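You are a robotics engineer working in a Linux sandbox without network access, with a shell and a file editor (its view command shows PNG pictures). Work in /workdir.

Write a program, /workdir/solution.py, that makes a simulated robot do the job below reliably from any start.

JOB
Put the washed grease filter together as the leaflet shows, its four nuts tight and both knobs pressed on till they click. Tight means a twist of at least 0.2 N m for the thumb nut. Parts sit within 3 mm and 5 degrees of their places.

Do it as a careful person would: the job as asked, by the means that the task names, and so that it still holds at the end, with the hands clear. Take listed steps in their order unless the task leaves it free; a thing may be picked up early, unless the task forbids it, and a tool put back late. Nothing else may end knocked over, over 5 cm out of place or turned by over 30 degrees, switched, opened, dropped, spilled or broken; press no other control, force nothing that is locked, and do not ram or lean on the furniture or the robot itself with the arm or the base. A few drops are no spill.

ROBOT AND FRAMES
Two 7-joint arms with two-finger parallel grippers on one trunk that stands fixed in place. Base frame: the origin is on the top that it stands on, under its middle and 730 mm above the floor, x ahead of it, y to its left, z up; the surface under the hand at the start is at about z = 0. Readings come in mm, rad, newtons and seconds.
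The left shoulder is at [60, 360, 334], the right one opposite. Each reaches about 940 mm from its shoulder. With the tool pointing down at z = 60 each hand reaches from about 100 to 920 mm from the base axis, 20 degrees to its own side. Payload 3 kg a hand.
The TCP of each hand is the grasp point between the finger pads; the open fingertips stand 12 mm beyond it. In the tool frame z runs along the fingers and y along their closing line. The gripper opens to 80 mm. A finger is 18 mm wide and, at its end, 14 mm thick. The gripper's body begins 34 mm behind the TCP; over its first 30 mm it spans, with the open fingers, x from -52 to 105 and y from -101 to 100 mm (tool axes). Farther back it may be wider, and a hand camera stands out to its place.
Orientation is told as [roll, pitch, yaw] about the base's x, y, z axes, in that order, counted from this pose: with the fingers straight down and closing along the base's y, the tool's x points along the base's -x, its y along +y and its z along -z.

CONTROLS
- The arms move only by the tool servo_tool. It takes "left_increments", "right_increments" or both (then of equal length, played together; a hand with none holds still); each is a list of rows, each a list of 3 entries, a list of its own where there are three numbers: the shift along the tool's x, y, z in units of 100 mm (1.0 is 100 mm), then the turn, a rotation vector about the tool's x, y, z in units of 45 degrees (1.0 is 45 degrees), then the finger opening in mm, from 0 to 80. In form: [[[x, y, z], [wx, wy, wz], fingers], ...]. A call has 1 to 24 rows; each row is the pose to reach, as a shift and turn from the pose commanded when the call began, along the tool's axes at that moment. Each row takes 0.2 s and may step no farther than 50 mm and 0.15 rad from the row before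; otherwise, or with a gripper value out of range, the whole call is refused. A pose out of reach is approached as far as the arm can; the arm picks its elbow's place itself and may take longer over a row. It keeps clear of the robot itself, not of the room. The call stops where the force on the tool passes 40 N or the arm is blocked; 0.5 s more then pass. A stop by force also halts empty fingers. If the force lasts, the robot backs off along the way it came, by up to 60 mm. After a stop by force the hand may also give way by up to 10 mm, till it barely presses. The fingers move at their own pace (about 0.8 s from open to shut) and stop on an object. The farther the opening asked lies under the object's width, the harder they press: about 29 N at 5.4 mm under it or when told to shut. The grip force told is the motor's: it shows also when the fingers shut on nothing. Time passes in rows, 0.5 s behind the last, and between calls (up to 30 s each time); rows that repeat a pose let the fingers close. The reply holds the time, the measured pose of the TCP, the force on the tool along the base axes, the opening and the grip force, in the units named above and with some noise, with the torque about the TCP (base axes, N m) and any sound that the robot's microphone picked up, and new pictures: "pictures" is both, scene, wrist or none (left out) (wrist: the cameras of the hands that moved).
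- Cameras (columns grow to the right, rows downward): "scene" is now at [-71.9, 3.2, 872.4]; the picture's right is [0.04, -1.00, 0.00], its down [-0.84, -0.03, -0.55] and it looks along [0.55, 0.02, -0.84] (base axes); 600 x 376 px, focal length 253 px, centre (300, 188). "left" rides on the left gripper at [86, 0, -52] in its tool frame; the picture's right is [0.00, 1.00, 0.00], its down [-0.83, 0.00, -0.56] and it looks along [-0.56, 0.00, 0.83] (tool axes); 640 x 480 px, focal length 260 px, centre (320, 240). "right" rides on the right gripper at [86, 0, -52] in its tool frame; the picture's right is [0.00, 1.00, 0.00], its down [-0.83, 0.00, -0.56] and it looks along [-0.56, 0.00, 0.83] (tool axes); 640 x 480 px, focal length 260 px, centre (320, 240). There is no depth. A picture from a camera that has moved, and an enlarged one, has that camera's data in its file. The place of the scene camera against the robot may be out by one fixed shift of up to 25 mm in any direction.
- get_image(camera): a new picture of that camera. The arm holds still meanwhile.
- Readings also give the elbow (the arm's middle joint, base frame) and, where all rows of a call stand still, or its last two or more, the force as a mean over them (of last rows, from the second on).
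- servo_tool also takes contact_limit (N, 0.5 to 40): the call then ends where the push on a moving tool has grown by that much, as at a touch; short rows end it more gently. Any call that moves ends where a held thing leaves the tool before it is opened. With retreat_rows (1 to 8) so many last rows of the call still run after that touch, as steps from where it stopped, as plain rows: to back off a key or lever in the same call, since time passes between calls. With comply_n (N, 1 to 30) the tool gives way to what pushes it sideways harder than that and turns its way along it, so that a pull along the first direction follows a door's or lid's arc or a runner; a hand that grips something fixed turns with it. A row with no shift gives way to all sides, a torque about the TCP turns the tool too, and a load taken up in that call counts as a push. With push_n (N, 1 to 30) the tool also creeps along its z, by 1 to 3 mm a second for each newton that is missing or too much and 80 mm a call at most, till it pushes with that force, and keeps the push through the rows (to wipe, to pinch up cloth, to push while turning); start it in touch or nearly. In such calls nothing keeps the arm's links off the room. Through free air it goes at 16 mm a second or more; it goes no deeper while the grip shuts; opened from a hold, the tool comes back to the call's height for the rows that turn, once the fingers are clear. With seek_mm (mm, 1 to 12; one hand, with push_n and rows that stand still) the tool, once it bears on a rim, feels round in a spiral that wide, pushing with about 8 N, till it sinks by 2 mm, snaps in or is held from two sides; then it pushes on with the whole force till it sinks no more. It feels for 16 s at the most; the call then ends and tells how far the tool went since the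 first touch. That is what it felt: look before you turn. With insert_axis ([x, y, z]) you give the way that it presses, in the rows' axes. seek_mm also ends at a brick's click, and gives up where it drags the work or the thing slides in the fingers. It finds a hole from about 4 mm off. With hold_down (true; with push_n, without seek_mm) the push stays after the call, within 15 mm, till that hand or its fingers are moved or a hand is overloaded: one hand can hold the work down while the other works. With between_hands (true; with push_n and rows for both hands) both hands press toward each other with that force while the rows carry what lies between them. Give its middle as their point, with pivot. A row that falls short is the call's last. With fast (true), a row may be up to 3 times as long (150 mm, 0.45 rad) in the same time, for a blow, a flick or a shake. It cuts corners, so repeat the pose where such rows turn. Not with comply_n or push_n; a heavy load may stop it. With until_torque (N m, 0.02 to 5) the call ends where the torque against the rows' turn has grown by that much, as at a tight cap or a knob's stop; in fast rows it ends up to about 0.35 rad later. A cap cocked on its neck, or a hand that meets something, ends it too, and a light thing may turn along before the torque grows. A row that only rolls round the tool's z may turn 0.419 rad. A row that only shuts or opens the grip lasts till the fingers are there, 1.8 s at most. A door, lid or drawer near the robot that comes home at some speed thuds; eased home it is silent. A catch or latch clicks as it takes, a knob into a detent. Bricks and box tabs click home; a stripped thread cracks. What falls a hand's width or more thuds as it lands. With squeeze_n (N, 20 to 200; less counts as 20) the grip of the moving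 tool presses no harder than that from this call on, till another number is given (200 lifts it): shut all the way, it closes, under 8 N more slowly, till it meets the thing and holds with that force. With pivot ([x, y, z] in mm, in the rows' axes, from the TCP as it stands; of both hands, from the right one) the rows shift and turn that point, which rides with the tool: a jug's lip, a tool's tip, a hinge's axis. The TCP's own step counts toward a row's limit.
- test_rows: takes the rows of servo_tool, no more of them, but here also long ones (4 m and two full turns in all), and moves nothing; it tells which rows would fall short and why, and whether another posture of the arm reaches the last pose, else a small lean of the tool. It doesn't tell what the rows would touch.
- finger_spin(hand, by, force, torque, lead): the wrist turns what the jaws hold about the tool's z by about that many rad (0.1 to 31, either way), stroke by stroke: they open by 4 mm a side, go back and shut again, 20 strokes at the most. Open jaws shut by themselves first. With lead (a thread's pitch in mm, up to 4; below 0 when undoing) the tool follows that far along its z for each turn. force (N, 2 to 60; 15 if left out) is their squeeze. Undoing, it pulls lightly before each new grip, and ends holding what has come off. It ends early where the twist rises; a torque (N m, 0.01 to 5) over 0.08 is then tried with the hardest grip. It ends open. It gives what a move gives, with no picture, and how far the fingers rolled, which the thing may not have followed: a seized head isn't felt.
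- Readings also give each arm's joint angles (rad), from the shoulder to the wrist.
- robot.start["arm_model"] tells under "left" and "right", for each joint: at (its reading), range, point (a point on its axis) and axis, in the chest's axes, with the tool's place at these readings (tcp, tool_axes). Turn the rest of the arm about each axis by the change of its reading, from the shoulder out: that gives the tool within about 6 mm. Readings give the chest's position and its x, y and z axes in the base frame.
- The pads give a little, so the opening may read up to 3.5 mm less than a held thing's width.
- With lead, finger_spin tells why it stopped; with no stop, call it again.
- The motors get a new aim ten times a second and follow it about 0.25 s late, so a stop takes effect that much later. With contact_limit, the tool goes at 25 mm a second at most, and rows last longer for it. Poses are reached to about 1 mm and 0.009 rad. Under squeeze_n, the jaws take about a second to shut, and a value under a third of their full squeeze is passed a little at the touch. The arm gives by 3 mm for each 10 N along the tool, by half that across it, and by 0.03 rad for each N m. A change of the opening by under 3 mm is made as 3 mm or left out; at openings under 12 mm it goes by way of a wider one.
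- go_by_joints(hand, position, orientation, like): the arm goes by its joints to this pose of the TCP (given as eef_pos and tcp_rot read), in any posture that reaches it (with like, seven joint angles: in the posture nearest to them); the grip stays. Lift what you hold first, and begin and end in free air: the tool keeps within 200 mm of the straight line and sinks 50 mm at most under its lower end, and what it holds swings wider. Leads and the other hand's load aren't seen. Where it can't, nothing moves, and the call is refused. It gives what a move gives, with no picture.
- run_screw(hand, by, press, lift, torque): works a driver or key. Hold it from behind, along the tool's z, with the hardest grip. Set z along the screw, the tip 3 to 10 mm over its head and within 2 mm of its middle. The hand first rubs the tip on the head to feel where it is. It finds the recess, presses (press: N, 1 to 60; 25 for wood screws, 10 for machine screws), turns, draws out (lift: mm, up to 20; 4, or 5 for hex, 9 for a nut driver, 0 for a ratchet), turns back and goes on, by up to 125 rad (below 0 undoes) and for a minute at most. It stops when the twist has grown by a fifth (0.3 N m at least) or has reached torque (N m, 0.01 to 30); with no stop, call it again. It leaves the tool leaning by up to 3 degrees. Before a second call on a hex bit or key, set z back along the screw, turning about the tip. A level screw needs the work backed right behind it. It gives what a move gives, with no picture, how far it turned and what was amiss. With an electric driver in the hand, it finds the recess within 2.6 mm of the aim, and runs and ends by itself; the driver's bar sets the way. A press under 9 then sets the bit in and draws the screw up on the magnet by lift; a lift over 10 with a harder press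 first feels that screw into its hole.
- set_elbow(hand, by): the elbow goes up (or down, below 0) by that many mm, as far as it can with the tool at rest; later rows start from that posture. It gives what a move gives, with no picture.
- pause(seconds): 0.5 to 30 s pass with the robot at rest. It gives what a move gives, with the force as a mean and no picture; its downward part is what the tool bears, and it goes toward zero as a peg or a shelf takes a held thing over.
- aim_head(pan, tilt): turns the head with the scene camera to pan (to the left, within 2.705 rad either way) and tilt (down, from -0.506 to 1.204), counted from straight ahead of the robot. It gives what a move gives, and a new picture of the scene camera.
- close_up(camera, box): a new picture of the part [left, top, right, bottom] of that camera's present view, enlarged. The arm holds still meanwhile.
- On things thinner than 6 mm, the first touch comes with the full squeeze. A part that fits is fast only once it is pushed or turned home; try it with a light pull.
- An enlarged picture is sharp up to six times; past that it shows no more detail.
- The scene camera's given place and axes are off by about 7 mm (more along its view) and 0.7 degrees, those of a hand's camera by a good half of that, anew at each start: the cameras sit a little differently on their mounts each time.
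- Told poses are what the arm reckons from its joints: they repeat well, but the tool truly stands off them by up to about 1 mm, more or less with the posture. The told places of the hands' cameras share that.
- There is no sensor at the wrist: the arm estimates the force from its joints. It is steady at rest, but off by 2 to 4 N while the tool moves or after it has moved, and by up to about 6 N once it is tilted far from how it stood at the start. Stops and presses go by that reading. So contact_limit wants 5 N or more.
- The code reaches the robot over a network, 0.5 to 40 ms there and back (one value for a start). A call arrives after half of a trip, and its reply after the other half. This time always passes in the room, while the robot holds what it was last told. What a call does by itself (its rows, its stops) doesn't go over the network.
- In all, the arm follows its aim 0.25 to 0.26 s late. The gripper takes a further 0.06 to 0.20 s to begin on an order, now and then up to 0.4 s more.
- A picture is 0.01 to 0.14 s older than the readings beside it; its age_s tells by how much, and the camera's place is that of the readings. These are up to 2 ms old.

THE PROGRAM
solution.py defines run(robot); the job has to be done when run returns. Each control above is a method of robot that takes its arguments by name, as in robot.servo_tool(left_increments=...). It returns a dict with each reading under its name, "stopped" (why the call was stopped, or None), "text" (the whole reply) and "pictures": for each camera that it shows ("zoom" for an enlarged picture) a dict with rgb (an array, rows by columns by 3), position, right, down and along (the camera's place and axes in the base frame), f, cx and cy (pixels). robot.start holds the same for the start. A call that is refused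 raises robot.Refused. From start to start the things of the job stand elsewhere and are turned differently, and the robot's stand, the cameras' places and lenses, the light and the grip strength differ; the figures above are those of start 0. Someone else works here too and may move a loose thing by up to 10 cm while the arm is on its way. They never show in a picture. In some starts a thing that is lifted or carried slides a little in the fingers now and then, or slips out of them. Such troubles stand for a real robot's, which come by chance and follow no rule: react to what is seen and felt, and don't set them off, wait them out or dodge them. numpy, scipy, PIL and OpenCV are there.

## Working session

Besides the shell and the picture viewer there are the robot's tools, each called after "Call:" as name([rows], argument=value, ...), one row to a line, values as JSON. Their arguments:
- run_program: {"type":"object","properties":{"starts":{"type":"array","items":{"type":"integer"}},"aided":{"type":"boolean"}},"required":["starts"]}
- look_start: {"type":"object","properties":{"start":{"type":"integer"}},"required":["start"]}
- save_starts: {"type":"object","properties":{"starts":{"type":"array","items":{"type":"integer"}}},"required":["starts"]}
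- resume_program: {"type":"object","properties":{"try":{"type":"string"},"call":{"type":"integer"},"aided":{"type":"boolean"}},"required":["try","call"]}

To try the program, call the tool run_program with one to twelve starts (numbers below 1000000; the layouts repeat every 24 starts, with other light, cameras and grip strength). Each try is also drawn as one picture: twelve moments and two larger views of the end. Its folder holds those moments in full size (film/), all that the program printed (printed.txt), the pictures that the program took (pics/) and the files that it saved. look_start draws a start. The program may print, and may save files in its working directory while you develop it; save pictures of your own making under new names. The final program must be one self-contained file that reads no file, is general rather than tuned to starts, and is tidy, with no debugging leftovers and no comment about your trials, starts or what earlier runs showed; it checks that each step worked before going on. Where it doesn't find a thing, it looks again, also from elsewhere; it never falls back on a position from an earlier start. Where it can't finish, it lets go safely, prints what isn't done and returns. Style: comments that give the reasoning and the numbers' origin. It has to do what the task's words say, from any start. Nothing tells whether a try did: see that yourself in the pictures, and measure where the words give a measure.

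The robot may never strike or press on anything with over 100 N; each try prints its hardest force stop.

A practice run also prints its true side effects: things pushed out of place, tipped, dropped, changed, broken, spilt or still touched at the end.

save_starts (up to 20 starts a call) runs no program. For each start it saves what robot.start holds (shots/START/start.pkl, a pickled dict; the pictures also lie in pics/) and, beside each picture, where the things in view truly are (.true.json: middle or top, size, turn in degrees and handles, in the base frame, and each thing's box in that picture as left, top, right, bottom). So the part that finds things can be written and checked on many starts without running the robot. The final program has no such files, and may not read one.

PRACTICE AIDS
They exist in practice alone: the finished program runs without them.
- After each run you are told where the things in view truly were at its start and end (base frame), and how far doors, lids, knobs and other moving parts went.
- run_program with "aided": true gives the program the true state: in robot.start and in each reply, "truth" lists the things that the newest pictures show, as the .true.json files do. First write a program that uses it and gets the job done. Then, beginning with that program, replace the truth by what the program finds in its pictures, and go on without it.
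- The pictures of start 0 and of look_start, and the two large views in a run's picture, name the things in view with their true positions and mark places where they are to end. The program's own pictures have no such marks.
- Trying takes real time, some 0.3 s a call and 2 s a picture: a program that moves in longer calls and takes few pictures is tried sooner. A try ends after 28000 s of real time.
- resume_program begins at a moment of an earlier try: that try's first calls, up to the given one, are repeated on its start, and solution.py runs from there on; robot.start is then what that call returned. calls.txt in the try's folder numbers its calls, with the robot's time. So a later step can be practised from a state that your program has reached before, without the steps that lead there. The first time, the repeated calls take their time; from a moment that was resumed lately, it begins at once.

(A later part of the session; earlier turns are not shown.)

```bash
cd /workdir && wc -l src/*.py && cat src/10_head.py src/20_shapes.py
```

```text
   80 src/10_head.py
  211 src/20_shapes.py
  140 src/30_vision.py
  135 src/40_find.py
  118 src/50_arm.py
  684 total
"""Put the grease filter together as its leaflet shows.

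The leaflet's order: five short baffles, open side up, between the teeth of the lower ledges;
four long baffles, open side down, over the teeth of the upper ledges; two clamp bars over the
studs; four thumb nuts, collar down; two knobs on the bars' pins.

Every part is found by fitting its edges to pictures of the hand cameras. The fits leave about
1 mm of play, so a held part and the frame are measured together, by the same camera, just
before the part goes in: what is wrong with that camera's place then drops out.

Units are mm, rad and N. A pose is a 4 x 4 matrix, in the base frame unless said otherwise.
"""
import cv2
import numpy as np
from scipy.optimize import least_squares
from scipy.spatial.transform import Rotation

X, Y, Z = np.eye(3)


# ---------------------------------------------------------------------------------- poses

def pose(axes=np.eye(3), place=(0, 0, 0)):
    matrix = np.eye(4)
    matrix[:3, :3] = axes
    matrix[:3, 3] = place
    return matrix


def shift(x=0.0, y=0.0, z=0.0):
    return pose(place=(x, y, z))


def turn(vector):
    return pose(Rotation.from_rotvec(vector).as_matrix())


def turn_of(matrix):
    return Rotation.from_matrix(matrix[:3, :3]).as_rotvec()


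def inverse(matrix):
    return pose(matrix[:3, :3].T, -matrix[:3, 3] @ matrix[:3, :3])


def apply(matrix, points):
    return np.asarray(points, float) @ matrix[:3, :3].T + matrix[:3, 3]


def length(vector):
    return float(np.linalg.norm(vector))


def unit(vector):
    return vector / np.maximum(np.linalg.norm(vector, axis=-1, keepdims=True), 1e-9)


def angle_between(a, b):
    return float(np.arccos(np.clip(unit(a) @ unit(b), -1, 1)))


def swing(a, b):
    """The smallest turn that takes direction a to direction b."""
    axis = np.cross(a, b)
    return turn((unit(axis) if length(axis) > 1e-9 else X) * angle_between(a, b))


def heading(vector):
    return float(np.arctan2(vector[1], vector[0]))


def wrap(angle):
    return (angle + np.pi) % (2 * np.pi) - np.pi


def turned_about(matrix, point, change):
    """The pose after a turn, given in the base's axes, about a point."""
    return shift(*point) @ change @ shift(*-np.asarray(point)) @ matrix


# --------------------------------------------------------------------------------- shapes

class Shape:
    """A thing in its own axes: boxes and upright cylinders that fill it, and its sharp edges."""

    def __init__(self, name, step, middle=(0, 0, 0)):
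        self.name, self.step, self.middle = name, step, np.array(middle, float)
        self.boxes, self.cylinders, self.barrels = np.zeros((0, 2, 3)), [], []
        self.points, self.tangents = np.zeros((0, 3)), np.zeros((0, 3))

    def add_box(self, corner, opposite):
        self.boxes = np.r_[self.boxes, [np.sort([corner, opposite], axis=0)]]

    def add_cylinder(self, x, y, radius, low, high, outlined=True):
        self.cylinders.append((x, y, radius, low, high))
        if outlined:
            self.barrels.append(self.cylinders[-1])

    def line(self, start, end, step=None):
        start, end = np.array(start, float), np.array(end, float)
        count = max(1, round(length(end - start) / (step or self.step)))
        along = (np.arange(count)[:, None] + 0.5) / count
        return start + along * (end - start), np.tile(unit(end - start), (count, 1))

    def add_edge(self, points, tangents):
        self.points, self.tangents = np.r_[self.points, points], np.r_[self.tangents, tangents]

    def add_line(self, start, end, step=None):
        self.add_edge(*self.line(start, end, step))

    def add_ring(self, x, y, radius, z):
        angles = np.linspace(0, 2 * np.pi, max(12, round(5 * radius)), endpoint=False)
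        cos, sin = np.cos(angles), np.sin(angles)
        self.add_edge(np.c_[x + radius * cos, y + radius * sin, z + 0 * cos],
                      np.c_[-sin, cos, 0 * cos])

    def add_prism(self, section, half_length):
        """The edges of a section in (y, z) that is drawn out along x. The ends are sampled
        more closely, since they alone tell where the prism is along its length."""
        for first, second in zip(section, section[1:] + section[:1]):
            self.add_line((-half_length, *first), (half_length, *first))
            for x in (-half_length, half_length):
                self.add_line((x, *first), (x, *second), 2.0)

    def edges_seen_from(self, eye):
        """Points and tangents of the edges and of the cylinders' outlines that an eye sees."""
        parts = [(self.points, self.tangents)]
        for x, y, radius, low, high in self.barrels:
            away = eye[:2] - (x, y)
            spread = np.arccos(min(1.0, radius / max(length(away), 1e-6)))
            for angle in heading(away) + np.array([-spread, spread]):
                foot = (x + radius * np.cos(angle), y + radius * np.sin(angle))
                parts.append(self.line((*foot, low), (*foot, high), 1.5))
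        points, tangents = (np.vstack(column) for column in zip(*parts))
        seen = ~self.hides(points, eye)
        return points[seen], tangents[seen]

    def hides(self, points, eye, margin=-0.25):
        """Which sight lines pass through the body. It is shrunk a little by default, so that
        it doesn't hide the edges on its own face."""
        rays = eye - points
        rays[np.abs(rays) < 1e-6] = 1e-6
        first = (self.boxes[:, None, 0] - margin - points) / rays
        second = (self.boxes[:, None, 1] + margin - points) / rays
        enter = np.maximum(np.minimum(first, second).max(axis=2), 0)
        hidden = (enter < np.minimum(np.maximum(first, second).min(axis=2), 1)).any(axis=0)
        square = (rays[:, :2] ** 2).sum(axis=1)
        for x, y, radius, low, high in self.cylinders:
            off = points[:, :2] - (x, y)
            nearest = -(off * rays[:, :2]).sum(axis=1) / square
            chord = nearest ** 2 - ((off ** 2).sum(axis=1) - (radius + margin) ** 2) / square
            chord = np.sqrt(np.maximum(chord, 0))
            caps = (np.array([[low - margin], [high + margin]]) - points[:, 2]) / rays[:, 2]
            enter = np.maximum(np.maximum(nearest - chord, caps.min(axis=0)), 0)
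            hidden |= enter < np.minimum(nearest + chord, caps.max(axis=0))
        return hidden

    def distance(self, points):
        """How far the nearest of these points is from the body; below 0 inside it."""
        beyond = [np.maximum(low - points, points - high) for low, high in self.boxes]
        for x, y, radius, low, high in self.cylinders:
            beyond.append(np.c_[np.hypot(*(points[:, :2] - (x, y)).T) - radius,
                                np.maximum(low - points[:, 2], points[:, 2] - high)])
        return min(float((np.linalg.norm(np.maximum(out, 0), axis=1)
                          + np.minimum(out.max(axis=1), 0)).min()) for out in beyond)


# All sizes below are those of the parts themselves, measured in close-ups. A part's own z
# points up as it sits in the finished filter, and starts at its underside.
MAT_TOP = 8.0                     # the mat lies on the robot's own table, which is z = 0
PITCH = 56.0                      # from one baffle to the next
LOWER_LEDGE, UPPER_LEDGE, RIM = 8.0, 16.0, 32.0
STUD_X, STUD_Y, STUD_TOP = 142.0, 74.0, 58.0
BAFFLE_WIDTH, BAFFLE_HEIGHT, SHEET = 36.0, 16.0, 2.0
BAR_WIDTH, BAR_THICKNESS, PIN_TOP = 24.0, 9.0, 19.0
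BAR_TOP = RIM + BAR_THICKNESS


def make_frame():
    frame = Shape("frame", 7.0, (0, 0, RIM))
    for side in (-1, 1):
        frame.add_box((132 * side, -95, 0), (152 * side, 95, RIM))
        frame.add_line((132 * side, -86, RIM), (132 * side, 86, RIM), 4.0)
        frame.add_line((152 * side, -95, RIM), (152 * side, 95, RIM), 4.0)
        frame.add_line((-152, 95 * side, RIM), (152, 95 * side, RIM))
        for inner, top in ((52, LOWER_LEDGE), (71, UPPER_LEDGE), (86, RIM)):
            frame.add_box((-152, inner * side, 0), (152, 95 * side, top))
            frame.add_line((-132, inner * side, top), (132, inner * side, top))
        for x in PITCH * np.array([-1.5, -0.5, 0.5, 1.5]):
            for half, inner, outer, foot in ((7.0, 54, 71, LOWER_LEDGE),
                                             (12.6, 71.5, 86, UPPER_LEDGE)):
                top = foot + 8
                frame.add_box((x - half, inner * side, foot), (x + half, outer * side, top))
                for flank in (x - half, x + half):
                    frame.add_line((flank, inner * side, top), (flank, outer * side, top), 4.0)
        for x in (-STUD_X, STUD_X):
            frame.add_cylinder(x, STUD_Y * side, 2.9, RIM, STUD_TOP - 1)
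            frame.add_ring(x, STUD_Y * side, 2.0, STUD_TOP)
    return frame


def make_baffle(name, size, open_up):
    baffle = Shape(name, 5.0, (0, 0, BAFFLE_HEIGHT / 2))
    baffle.size = np.array([size, BAFFLE_WIDTH, BAFFLE_HEIGHT])
    outer, inner = BAFFLE_WIDTH / 2, BAFFLE_WIDTH / 2 - SHEET
    back, floor, lip = ((0, SHEET, BAFFLE_HEIGHT) if open_up
                        else (BAFFLE_HEIGHT, BAFFLE_HEIGHT - SHEET, 0))
    baffle.add_prism([(-outer, back), (outer, back), (outer, lip), (inner, lip), (inner, floor),
                      (-inner, floor), (-inner, lip), (-outer, lip)], size / 2)
    baffle.add_box((-size / 2, -outer, back), (size / 2, outer, floor))
    for side in (-1, 1):
        baffle.add_box((-size / 2, inner * side, back), (size / 2, outer * side, lip))
    return baffle


def make_bar():
    bar = Shape("clamp bar", 6.0, (0, 0, BAR_THICKNESS / 2))
    bar.size = np.array([304, BAR_WIDTH, BAR_THICKNESS])
    half = BAR_WIDTH / 2
    bar.add_prism([(-half, 0), (half, 0), (half, BAR_THICKNESS), (-half, BAR_THICKNESS)], 152)
    bar.add_box((-152, -half, 0), (152, half, BAR_THICKNESS))
    bar.add_cylinder(0, 0, 4, BAR_THICKNESS, PIN_TOP - 1)
    bar.add_ring(0, 0, 3, PIN_TOP)
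    bar.add_ring(0, 0, 4, BAR_THICKNESS)
    for x in (-STUD_X, STUD_X):
        bar.add_ring(x, 0, 4, BAR_THICKNESS)
        bar.add_ring(x, 0, 4, 0)
    return bar


def make_nut():
    nut = Shape("thumb nut", 1.5, (0, 0, 10.5))
    nut.size = np.array([25.0, 25.0, 16.0])
    nut.add_cylinder(0, 0, 7.5, 0, 5.6)
    nut.add_cylinder(0, 0, 12.4, 5, 16)
    for radius, z in ((3.5, 0), (7.4, 0.2), (7.5, 5), (12.3, 5.2), (12.3, 15.8), (3.5, 16)):
        nut.add_ring(0, 0, radius, z)
    return nut


def make_knob():
    knob = Shape("knob", 1.5, (0, 0, 16.5))
    knob.size = np.array([27.0, 27.0, 24.0])
    knob.add_cylinder(0, 0, 8, 0, 11)
    knob.add_cylinder(0, 0, 13.5, 12.5, 20.6)
    knob.add_cylinder(0, 0, 10.6, 10.5, 24, outlined=False)
    for radius, z in ((4.3, 0), (8, 0), (13.5, 12.5), (13.5, 20.6), (10.6, 24)):
        knob.add_ring(0, 0, radius, z)
    return knob


def make_leaflet():
    """An A3 sheet: y along its foot, z up its face, and its stand behind it at x < 0."""
    leaflet = Shape("leaflet", 8.0, (0, 0, 0))
    leaflet.add_box((-60, -210, 0), (0, 210, 297))
    for y in (-210, 210):
        leaflet.add_line((0, y, 0), (0, y, 297))
    for z in (0, 297):
        leaflet.add_line((0, -210, z), (0, 210, z))
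    for y in (-101, 0, 101):                    # the printed lines between its panels
        leaflet.add_line((0, y, 8), (0, y, 265))
    return leaflet


FRAME, BAR, NUT, KNOB, LEAFLET = make_frame(), make_bar(), make_nut(), make_knob(), make_leaflet()
SHORT = make_baffle("short baffle", 140.0, open_up=True)
LONG = make_baffle("long baffle", 170.0, open_up=False)
ROUND = (NUT, KNOB)
LEAFLET_LEAN = shift(z=4) @ turn(-np.radians(30) * Y)


def make_hand(opening, whole=True):
    """The gripper in the tool's axes: fingers that thicken toward their roots and, if whole,
    the body, camera and wrist; else only the part of the body that its own camera sees."""
    hand = Shape("hand", 12.0)
    for side in (-1, 1):
        for half, inner, outer, tip, root in ((9, 0, 14, 12, -6), (10, 0, 19, -6, -14),
                                              (11, 2, 27, -14, -34)):
            hand.add_box((-half, side * (opening / 2 + inner), root),
                         (half, side * (opening / 2 + outer), tip))
    if whole:
        hand.add_box((-52, -101, -64), (105, 101, -34))
        hand.add_box((-58, -105, -110), (110, 105, -64))
        hand.add_box((-60, -60, -290), (60, 60, -110))
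    else:
        hand.add_box((-32, -101, -100), (32, 101, -34))
    hand.points = np.array([(x, y, z) for box in hand.boxes
                            for x in box[:, 0] for y in box[:, 1] for z in box[:, 2]])
    return hand
```

```bash
cd /workdir && cat src/30_vision.py src/40_find.py
```

```text
# ------------------------------------------------------------------- pictures and edge fits

class View:
    """A picture with its camera's pose, and the things that may be in the way in it."""

    def __init__(self, picture, mount=np.eye(4), screens=()):
        axes = np.array([picture["right"], picture["down"], picture["along"]], float).T
        self.told = pose(Rotation.from_matrix(axes).as_matrix(), picture["position"])
        self.mount, self.screens = mount, list(screens)
        self.focal = picture["f"]
        self.centre = np.array([picture["cx"], picture["cy"]]) - 0.5     # to pixel middles
        self.rgb = np.asarray(picture["rgb"], np.float32)
        self.levels = {}

    @property
    def camera(self):
        return self.told @ self.mount

    @property
    def eye(self):
        return self.camera[:3, 3]

    def project(self, points):
        local = apply(inverse(self.camera), points)
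        depth = np.maximum(local[..., 2], 1e-3)
        return local[..., :2] / depth[..., None] * self.focal + self.centre, depth

    def sees(self, points, others=()):
        pixels, _ = self.project(points)
        seen = ((pixels > 3) & (pixels < np.array(self.rgb.shape[1::-1]) - 4)).all(axis=1)
        for shape, place in self.screens + list(others):
            back = inverse(place)
            seen[seen] = ~shape.hides(apply(back, points[seen]), apply(back, self.eye), 0.5)
        return seen

    def slide(self, point, height):
        """Where the sight line through a point is at another height."""
        return self.eye + (point - self.eye) * (height - self.eye[2]) / (point[2] - self.eye[2])

    def smoothed(self, blur):
        """The picture blurred by so many pixels, and the step that its grain alone makes.
        The square root lets edges in the dark count like those in the light."""
        if blur not in self.levels:
            image = cv2.GaussianBlur(np.sqrt(self.rgb + 6), (0, 0), blur)
            steps = image[::4, 2 * blur:] - image[::4, :-2 * blur]
            self.levels[blur] = image, float(np.median(np.linalg.norm(steps, axis=2)))
        return self.levels[blur]


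def sample(image, pixels):
    pixels = pixels.astype(np.float32)
    return cv2.remap(image, pixels[..., 0], pixels[..., 1], cv2.INTER_LINEAR,
                     borderMode=cv2.BORDER_REPLICATE)


def match_edges(shape, place, view, reach, others=()):
    """Search the picture across each visible edge point of a shape, about reach mm each way.
    Gives the points, the directions of search, how far off the picture's edge lies in them,
    and how clear it is (0 to 1)."""
    eye = view.eye
    points, tangents = shape.edges_seen_from(apply(inverse(place), eye))
    points, tangents = apply(place, points), tangents @ place[:3, :3].T
    normals = np.cross(unit(points - eye), tangents)
    keep = view.sees(points, others) & (np.linalg.norm(normals, axis=1) > 0.2)   # not end-on
    points, normals = points[keep], unit(normals[keep])
    if not len(points):
        return points, normals, np.zeros(0), np.zeros(0)
    pixels, depth = view.project(points)
    across = normals @ view.camera[:3, :2]
    mm_per_pixel = depth * np.linalg.norm(across, axis=1) / view.focal
    across = unit(across)
    width = np.maximum(reach / mm_per_pixel, 1.0)
    blur = int(2 ** np.clip(np.round(np.log2(np.median(width) / 3)), 0, 3))
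    image, grain = view.smoothed(blur)
    count = int(min(np.ceil(3 * np.median(width) / blur), 24)) + 3
    offsets = np.arange(-count, count + 1) * blur / 2
    track = pixels[:, None] + across[:, None] * offsets[:, None]
    aside = across[:, None, ::-1] * (-blur, blur)
    left, right = sample(image, track - aside), sample(image, track + aside)
    middle = (left + right) / 2
    step = ((middle[:, 4:] - middle[:, :-4]) ** 2).sum(axis=2)
    skew = ((left - right)[:, 2:-2] ** 2).sum(axis=2)
    clear = np.maximum(step - skew, 0) / (step + skew + (3 * grain + 0.05) ** 2)
    step = np.sqrt(step)
    before, peak, after = step[:, :-2], step[:, 1:-1], step[:, 2:]
    found = offsets[3:-3] + blur / 4 * (before - after) / np.minimum(before - 2 * peak + after,
                                                                     -1e-6)
    clear = np.where((peak >= before) & (peak > after), clear[:, 1:-1], 0)
    merit = clear * peak ** 0.3 * np.exp(-(found / width[:, None]) ** 2)
    best = np.arange(len(points)), merit.argmax(axis=1)
    off = np.where(clear[best] > 0, found[best], 0)
    return points, normals, off * mm_per_pixel, clear[best] * np.exp(-(off / width) ** 2)


class Fit:
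    """A shape's pose, adjusted till its edges lie on those in some views.

    slack is how far the first guess may be off: along and about the axes (x, y, z) of `axes`.
    support is the share of the visible edge points that the pictures bear out; score also
    counts how many there are, which makes different attitudes of one part comparable."""

    def __init__(self, shape, guess, views, reaches, slack=(10, 10, 10, 0.3, 0.3, 0.3),
                 others=(), axes=np.eye(3)):
        self.shape, self.place = shape, guess
        into = np.kron(np.eye(2), axes)
        prior = into @ np.diag(1 / np.square(slack)) @ into.T
        for reach in reaches:
            middle = self.middle
            points, normals, off, weight = self.matches(views, reach, others)
            rows = np.c_[normals, np.cross(points - middle, normals)]
            moved = np.r_[middle - apply(guess, shape.middle),
                          turn_of(self.place @ inverse(guess))]
            step, trust = np.zeros(6), weight
            for _ in range(4):
                # Neighbouring points share their errors, so each counts as only `reach` exact.
                weighted = rows.T * trust / reach ** 2
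                step = np.linalg.solve(weighted @ rows + prior, weighted @ off - prior @ moved)
                trust = weight / (1 + (2.5 * (off - rows @ step) / reach) ** 2)
            self.place = shift(*step[:3]) @ turned_about(self.place, middle, turn(step[3:]))
        self.points, _, _, self.borne = self.matches(views, reaches[-1], others)
        self.support = float(self.borne.mean()) if len(self.borne) > 20 else 0.0
        self.score = float((self.borne - 0.3).sum())

    @property
    def middle(self):
        return apply(self.place, self.shape.middle)

    def matches(self, views, reach, others):
        found = [match_edges(self.shape, self.place, view, reach, others) for view in views]
        return [np.concatenate(column) for column in zip(*found)]


def best_fit(shape, guesses, views, coarse, fine, keep=3, **options):
    """Fit every guess roughly, and the best few finely."""
    rough = sorted((Fit(shape, guess, views, coarse, **options) for guess in guesses),
                   key=lambda fit: -fit.score)
    return max((Fit(shape, fit.place, views, fine, **options) for fit in rough[:keep]),
               key=lambda fit: fit.score)


# ------------------------------------------------------------- finding things from overhead

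class Plan:
    """A view redrawn as seen from straight above, true to scale at one height."""
    CELL = 1.25                    # mm; about what an overhead picture resolves

    def __init__(self, view, height):
        self.view, self.height = view, height
        # As far as the arms reach ahead, and as wide as the picture is sharp.
        self.origin = np.array([130.0, view.eye[1] - 550])
        self.size = (round(720 / self.CELL), round(1100 / self.CELL))
        cells = np.stack(np.meshgrid(*map(np.arange, self.size), indexing="ij"), axis=-1)
        pixels, _ = view.project(self.point(cells))
        self.rgb = sample(cv2.GaussianBlur(view.rgb, (0, 0), 0.7), pixels)
        self.inside = ((pixels > 3) & (pixels < np.array(view.rgb.shape[1::-1]) - 4)).all(axis=2)

    def point(self, cell):
        ground = self.origin + np.asarray(cell) * self.CELL
        return np.concatenate([ground, np.full_like(ground[..., :1], self.height)], axis=-1)

    def edge_field(self):
        """Two layers from which cos(2a) * first + sin(2a) * second is near 1 on any clear
        edge that faces direction a, whatever its contrast, and near -1 on one across it."""
        image = cv2.GaussianBlur(np.sqrt(self.rgb + 6), (0, 0), 0.6)
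        dx, dy = np.gradient(image, axis=(0, 1))
        xx, yy, xy = (cv2.GaussianBlur((a * b).sum(axis=2), (0, 0), 0.7)
                      for a, b in ((dx, dx), (dy, dy), (dx, dy)))
        floor = 12 * np.median((xx + yy)[self.inside]) + 0.004
        return np.dstack([xx - yy, 2 * xy]) * (self.inside / (xx + yy + floor))[..., None]


def peaks(image, span, least):
    """Rows and columns of the local maxima over a least value."""
    highest = cv2.dilate(image, np.ones((span, span), np.uint8))
    return np.argwhere((image >= highest) & (image > least))


def find_oblongs(view, size, top, end_heights, least=0.25):
    """Poses of the rectangles of this size (length, width) whose long edges lie at height top
    and whose ends lie at one of end_heights, the clearest first."""
    plan = Plan(view, top)
    fields = {height: Plan(view, height).edge_field().astype(np.float32)
              for height in {top, *end_heights}}
    long, wide = (round(side / plan.CELL / 2) for side in size)
    canvas = int(np.hypot(*plan.size))
    found = []
    for yaw in np.arange(0, np.pi, 2.4 * plan.CELL / size[0] * 2):     # ends move by 2 cells
        cos, sin = np.cos(yaw), np.sin(yaw)
        # Canvas (column, row) to plan (column, row); the canvas's rows count along the length.
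        warp = np.array([[cos, sin, 0], [-sin, cos, 0]])
        warp[:, 2] = np.array(plan.size[::-1]) / 2 - warp[:, :2] @ (canvas / 2, canvas / 2)
        facing = {height: cv2.warpAffine(field @ np.float32([np.cos(2 * yaw), np.sin(2 * yaw)]),
                                         warp, (canvas, canvas),
                                         flags=cv2.INTER_LINEAR | cv2.WARP_INVERSE_MAP)
                  for height, field in fields.items()}
        sides = cv2.dilate(cv2.blur(-facing[top], (1, 2 * long)), np.ones((1, 3), np.uint8))
        sides = np.minimum(np.roll(sides, wide, axis=1), np.roll(sides, -wide, axis=1))
        score = np.zeros_like(sides)
        for height in end_heights:
            ends = cv2.dilate(cv2.blur(facing[height], (2 * wide, 1)), np.ones((3, 1), np.uint8))
            ends = np.minimum(np.roll(ends, long, axis=0), np.roll(ends, -long, axis=0))
            score = np.maximum(score, np.maximum(sides, 0) * (np.maximum(ends, 0) + 0.15))
        score = np.sqrt(score / 1.15)
        for row, column in peaks(score, 9, least):
            cell = (warp @ (column, row, 1))[::-1]
            found.append((score[row, column], plan.point(cell), yaw))
    kept = []
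    for _, point, yaw in sorted(found, key=lambda entry: -entry[0]):
        if all(length(point - other) > 10 or abs(wrap(2 * (yaw - turned))) > 0.4
               for other, turned in kept):
            kept.append((point, yaw))
    return [shift(*point) @ turn(yaw * Z) for point, yaw in kept]


def find_blobs(view, shape, height):
    """Places of spots the size of a nut or knob, the clearest first. Brass is yellower than
    the blue mat and the grey table; the black knobs return less blue than either."""
    plan = Plan(view, height)
    red, green, blue = np.moveaxis(np.log(plan.rgb + 12), 2, 0)
    layer = (red + green) / 2 - blue if shape is NUT else -blue
    layer = cv2.GaussianBlur(layer, (0, 0), 4 / plan.CELL)
    radius = 21 / plan.CELL
    around = np.array([np.roll(layer, (round(radius * np.cos(a)), round(radius * np.sin(a))),
                               axis=(0, 1)) for a in np.arange(12) * np.pi / 6])
    # The median lets a part stand out that has the dark floor, or a shadow, on one side.
    contrast = (layer - np.median(around, axis=0)) * plan.inside
    contrast = cv2.GaussianBlur(contrast, (0, 0), 3 / plan.CELL)
    cells = sorted(peaks(contrast, 15, 0.15), key=lambda cell: -contrast[tuple(cell)])
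    return [plan.point(cell) for cell in cells]


def attitudes(shape, middle, directions=8):
    """The ways in which a nut or knob can rest, with its head's middle at a place: upright,
    on its head, on its rim, or leaning on rim and foot."""
    ways = [np.eye(4), turn(np.pi * X)]
    ways += [turn(yaw * Z) @ turn(tilt * X) for tilt in (np.pi / 2, 0.9)
             for yaw in np.arange(directions) * 2 * np.pi / directions]
    return [shift(*middle) @ way @ shift(*-shape.middle) for way in ways]


def find_frame(view):
    """The frame's fit, or None."""
    guesses = [guess @ shift(z=-RIM)
               for guess in find_oblongs(view, (304, 190), MAT_TOP + RIM, [MAT_TOP + RIM])[:6]]
    if not guesses:
        return None
    fit = best_fit(FRAME, guesses, [view], (5, 4, 3, 2), (2, 1.5, 1, 1),
                   slack=(10, 10, 4, 0.02, 0.02, 0.1))
    return fit if fit.support > 0.4 else None


def find_leaflet(views):
    """The leaflet's fit, or None. It stands between the robot and the mat and faces away from
    the robot; its foot is sought as a line, then its place along that line."""
    plan = Plan(views[0], LEAFLET_LEAN[2, 3])
    field = plan.edge_field()
    along = np.linspace(-1, 1, 60)[:, None]
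    feet = np.stack(np.meshgrid(np.arange(180, 420, 1.5), views[0].eye[1] + np.arange(-240, 241, 60),
                                indexing="ij"), axis=-1).reshape(-1, 1, 2)
    lines = []
    for yaw in np.arange(-0.5, 0.5, 0.01):
        cells = (feet + 200 * along * (-np.sin(yaw), np.cos(yaw)) - plan.origin) / plan.CELL
        score = (sample(field, cells[..., ::-1]) @ (np.cos(2 * yaw), np.sin(2 * yaw))).mean(axis=1)
        lines += [(score[i], shift(*feet[i, 0]) @ turn(yaw * Z)) for i in np.argsort(-score)[:4]]
    kept = []
    for _, line in sorted(lines, key=lambda entry: -entry[0]):
        if len(kept) < 6 and all(np.abs(apply(inverse(other) @ line, [200 * Y, -200 * Y])[:, 0]).max()
                                 > 6 for other in kept):
            kept.append(line)
    guesses = [line @ shift(y=y) @ LEAFLET_LEAN for line in kept for y in range(-150, 151, 10)]
    fit = best_fit(LEAFLET, guesses, views, (6, 3), (4, 3, 2, 1.5), keep=6,
                   slack=(10, 10, 2, 0.01, 0.01, 0.05))
    return fit if fit.support > 0.2 else None
```

```bash
cd /workdir && cat src/50_arm.py dev/util.py dev/mont.py dev/build.sh dev/exp2.py; ls runs dev v
```

```text
# ----------------------------------------------------------------------------------- arms

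DOWN = pose(np.diag([-1.0, 1.0, -1.0]))        # the tool at roll = pitch = yaw = 0
HAND_CAMERA = pose(np.array([[0, 1, 0], [-0.8269, 0, -0.5624], [-0.5624, 0, 0.8269]]).T,
                   (86, 0, -52))
HAND_FOCAL, HAND_PICTURE = 260.5, np.array([640.0, 480.0])


def tool_at(place, yaw=0.0, pitch=0.0):
    return shift(*place) @ turn(yaw * Z) @ turn(pitch * Y) @ DOWN


class Arm:
    """One arm with its gripper and camera. Both arms share `latest`, the newest reply."""

    def __init__(self, robot, side, latest):
        self.robot, self.side, self.latest = robot, side, latest
        self.sign = 1 if side == "left" else -1
        self.shoulder = np.array(robot.start["arm_model"][side]["point"][0]) + robot.start[
            "chest position"]
        self.opening = 80.0
        self.mount = np.eye(4)                 # the camera's true pose in its told one

    def read(self, name):
        return self.latest[f"{self.side}_{name}"]

    @property
    def tool(self):
        axes = Rotation.from_euler("xyz", self.read("tcp_rot")).as_matrix()
        return pose(axes, self.read("eef_pos")) @ DOWN

    @property
    def gap(self):
        return self.read("finger_gap")

    def call(self, control, **arguments):
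        reply = getattr(self.robot, control)(**arguments)
        self.latest.update(reply)
        return reply

    def lean_and_twist(self, tool):
        """A tool's orientation as a lean from straight down (a rotation vector) after a twist
        about the vertical. The twist counts from the middle of the last joint's range, which
        is 45 degrees off the line from the shoulder, and so runs from -2.86 to 2.86."""
        lean = swing(-Z, tool[:3, 2])
        yaw = heading((inverse(lean) @ tool @ DOWN)[:3, 0])
        return turn_of(lean), wrap(yaw - self.mid_yaw(tool[:3, 3]))

    def mid_yaw(self, place):
        return heading(place - self.shoulder) - self.sign * np.pi / 4

    def path(self, start, end, step=40.0, turn_step=0.12):
        """Poses on a straight line that turn the way round which the wrist allows."""
        (lean, twist), (last_lean, last_twist) = map(self.lean_and_twist, (start, end))
        spin = last_twist - twist + wrap(self.mid_yaw(end[:3, 3]) - self.mid_yaw(start[:3, 3]))
        count = int(max(length(end[:3, 3] - start[:3, 3]) / step,
                        (abs(spin) + length(last_lean - lean)) / turn_step)) + 1
        yaw = twist + self.mid_yaw(start[:3, 3])
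        return [shift(*(start[:3, 3] + part * (end[:3, 3] - start[:3, 3])))
                @ turn(lean + part * (last_lean - lean)) @ tool_at((0, 0, 0), yaw + part * spin)
                for part in np.arange(1, count + 1) / count]

    def rows(self, poses):
        steps = [inverse(self.tool) @ target for target in poses]
        return {f"{self.side}_increments": [
            [(step[:3, 3] / 100).tolist(), (turn_of(step) / (np.pi / 4)).tolist(), self.opening]
            for step in steps]}

    def move(self, target, step=40.0, **options):
        """Go straight to a pose. The reply's "stopped" tells of anything in the way."""
        for _ in range(6):
            poses = self.path(self.tool, target, step)
            reply = self.call("servo_tool", **self.rows(poses[:22]), **options)
            if reply["stopped"] or len(poses) <= 22:
                break
        return reply

    def error(self, target, lever=100.0):
        """How far the tool is from a pose, with its turn counted at a lever's end."""
        off = inverse(self.tool) @ target
        return max(length(off[:3, 3]), lever * length(turn_of(off)))

    def grip(self, opening, **options):
        self.opening = float(opening)
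        return self.call("servo_tool", **self.rows([self.tool] * 2), **options)

    def snap(self, box):
        return self.robot.close_up(camera=self.side, box=[float(edge) for edge in box]
                                   )["pictures"]["zoom"]

    def view(self, picture):
        return View(picture, self.mount, [(make_hand(self.gap, whole=False), self.tool)])

    def look(self, points, margin=12.0):
        """A view enlarged so that it just holds these points and a margin in mm."""
        local = apply(inverse(self.tool @ HAND_CAMERA @ self.mount), points)
        depth = np.maximum(local[:, 2:], 30)
        low, high = (np.clip(pick((local[:, :2] + side * margin) / depth, axis=0) * HAND_FOCAL
                             + HAND_PICTURE / 2, 0, HAND_PICTURE)
                     for side, pick in ((-1, np.min), (1, np.max)))
        half = HAND_PICTURE / 2 * max(((high - low) / HAND_PICTURE).max(), 1 / 6)
        middle = np.clip((low + high) / 2, half, HAND_PICTURE - half)
        return self.view(self.snap([*(middle - half), *(middle + half)]))

    def look_wide(self):
        """The whole picture at twice its size, joined from four close-ups. Each has an
        exposure of its own, which is evened out along the seams."""
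        pictures = [self.snap([x, y, x + 320, y + 240]) for y in (0, 240) for x in (0, 320)]
        a, b, c, d = (np.asarray(picture["rgb"], np.float32) for picture in pictures)

        def evened(tile, own_edge, other_edge):
            return tile * np.median((other_edge.mean(axis=2) + 1) / (own_edge.mean(axis=2) + 1))

        b, c = evened(b, b[:, :2], a[:, -2:]), evened(c, c[:2], a[-2:])
        d = evened(d, d[:2], b[-2:])
        return self.view(dict(pictures[0], rgb=np.vstack([np.hstack([a, b]), np.hstack([c, d])])))


import json,glob,cv2,numpy as np,time
from sol import *
from mont import mont
np.set_printoptions(precision=2,suppress=True,linewidth=160)
def pic(f):
    c=json.load(open(f[:-4]+'.json')); c['rgb']=cv2.imread(f)[:,:,::-1]; return c
def things(s):
    seen={}
    for f in glob.glob(f'/workdir/shots/{s}/pics/*.true.json'):
        for t in json.load(open(f))['things']: seen[(t['name'],tuple(t['centre']))]=t
    return [t for k,t in sorted(seen.items())]
def mosaic(run,k):
    t=[pic(f'/workdir/runs/{run}/pics/{k+i:03d}_zoom.png') for i in range(4)]
    c=dict(t[0]); r=[x['rgb'].astype(np.float32) for x in t]
    def g(a,b): return np.median((a.mean(-1)+1)/(b.mean(-1)+1))
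    r[1]*=g(r[0][:,-2:],r[1][:,:2]); r[2]*=g(r[0][-2:],r[2][:2]); r[3]*=g(r[1][-2:],r[3][:2])
    c['rgb']=np.vstack([np.hstack(r[:2]),np.hstack(r[2:])]); return View(c)
def draw(view,items,im=None):
    if im is None: im=np.clip(view.rgb[:,:,::-1],0,255).astype(np.uint8).copy()
    for sh,pl in items:
        P,N,off,w=match_edges(sh,pl,view,0.6)
        uv,_=view.project(P)
        for u,q in zip(uv,w): cv2.circle(im,tuple(np.round(u*16).astype(int).tolist()),14,(0,255,0) if q>.4 else (0,0,255),-1,cv2.LINE_AA,4)
    return im
import cv2,sys,numpy as np
def mont(ims,out='v/a.png',cols=3,scale=1.0,gamma=1.0):
    ims=[cv2.imread(i) if isinstance(i,str) else i for i in ims]
    H=max(i.shape[0] for i in ims); W=max(i.shape[1] for i in ims)
    ims=[np.pad(i,((0,H-i.shape[0]),(0,W-i.shape[1]),(0,0))) for i in ims]
    while len(ims)%cols: ims.append(np.zeros_like(ims[0]))
    m=np.vstack([np.hstack(ims[i:i+cols]) for i in range(0,len(ims),cols)])
    if gamma!=1: m=(255*(m/255.)**gamma).astype(np.uint8)
    if scale!=1: m=cv2.resize(m,None,fx=scale,fy=scale,interpolation=cv2.INTER_AREA)
    cv2.imwrite(out,m)
if __name__=='__main__':
    mont(sys.argv[4:],cols=int(sys.argv[1]),scale=float(sys.argv[2]),gamma=float(sys.argv[3]))
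cd /workdir; cat src/*.py > solution.py; cp solution.py dev/sol.py
def run(robot):
    latest=dict(robot.start); L=Arm(robot,'left',latest); R=Arm(robot,'right',latest)
    cmd=[R.tool]; log=[]
    def go(T,n=1,hold=0,**kw):
        rows=[]
        d=inverse(cmd[0])@T
        for k in list(range(1,n+1))+[n]*hold: rows.append([(d[:3,3]*k/n/100).tolist(),(turn_of(d)*k/n/(np.pi/4)).tolist(),80])
        R.call('servo_tool',right_increments=rows,**kw); cmd[0]=T
        log.append(np.r_[T[:3,3],turn_of(T@inverse(T0)),R.tool[:3,3],turn_of(R.tool@inverse(T0))])
    T=T0=tool_at((450,-150,160),0.6); go(T,10)
    for a in range(3):
        for k in range(24): T=shift(*(np.eye(3)[a]*(.25 if k<16 else -.25)))@T; go(T)
    for a in range(3):
        for k in range(16): T=turned_about(T,T[:3,3],turn(np.eye(3)[a]*(.002 if k<11 else -.002))); go(T)
    for k in range(16): T=shift(z=-5)@T; go(T)
    np.save('log.npy',log)
dev:
base.py
build.sh
exp1.py
exp2.py
fl.pkl
m1.py
m2.py
m3.py
meas.py
mont.py
sol.py
survey_run.py
t1.py
t2.py
util.py

runs:
002_start1
003_start0
004_start0
005_start0
007_start8
008_start0
008_start1
008_start10
008_start11
008_start2
008_start3
008_start4
008_start5
008_start6
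008_start7
008_start8
008_start9
009_start8
010_start8
011_start8

v:
a.png
b.png
```

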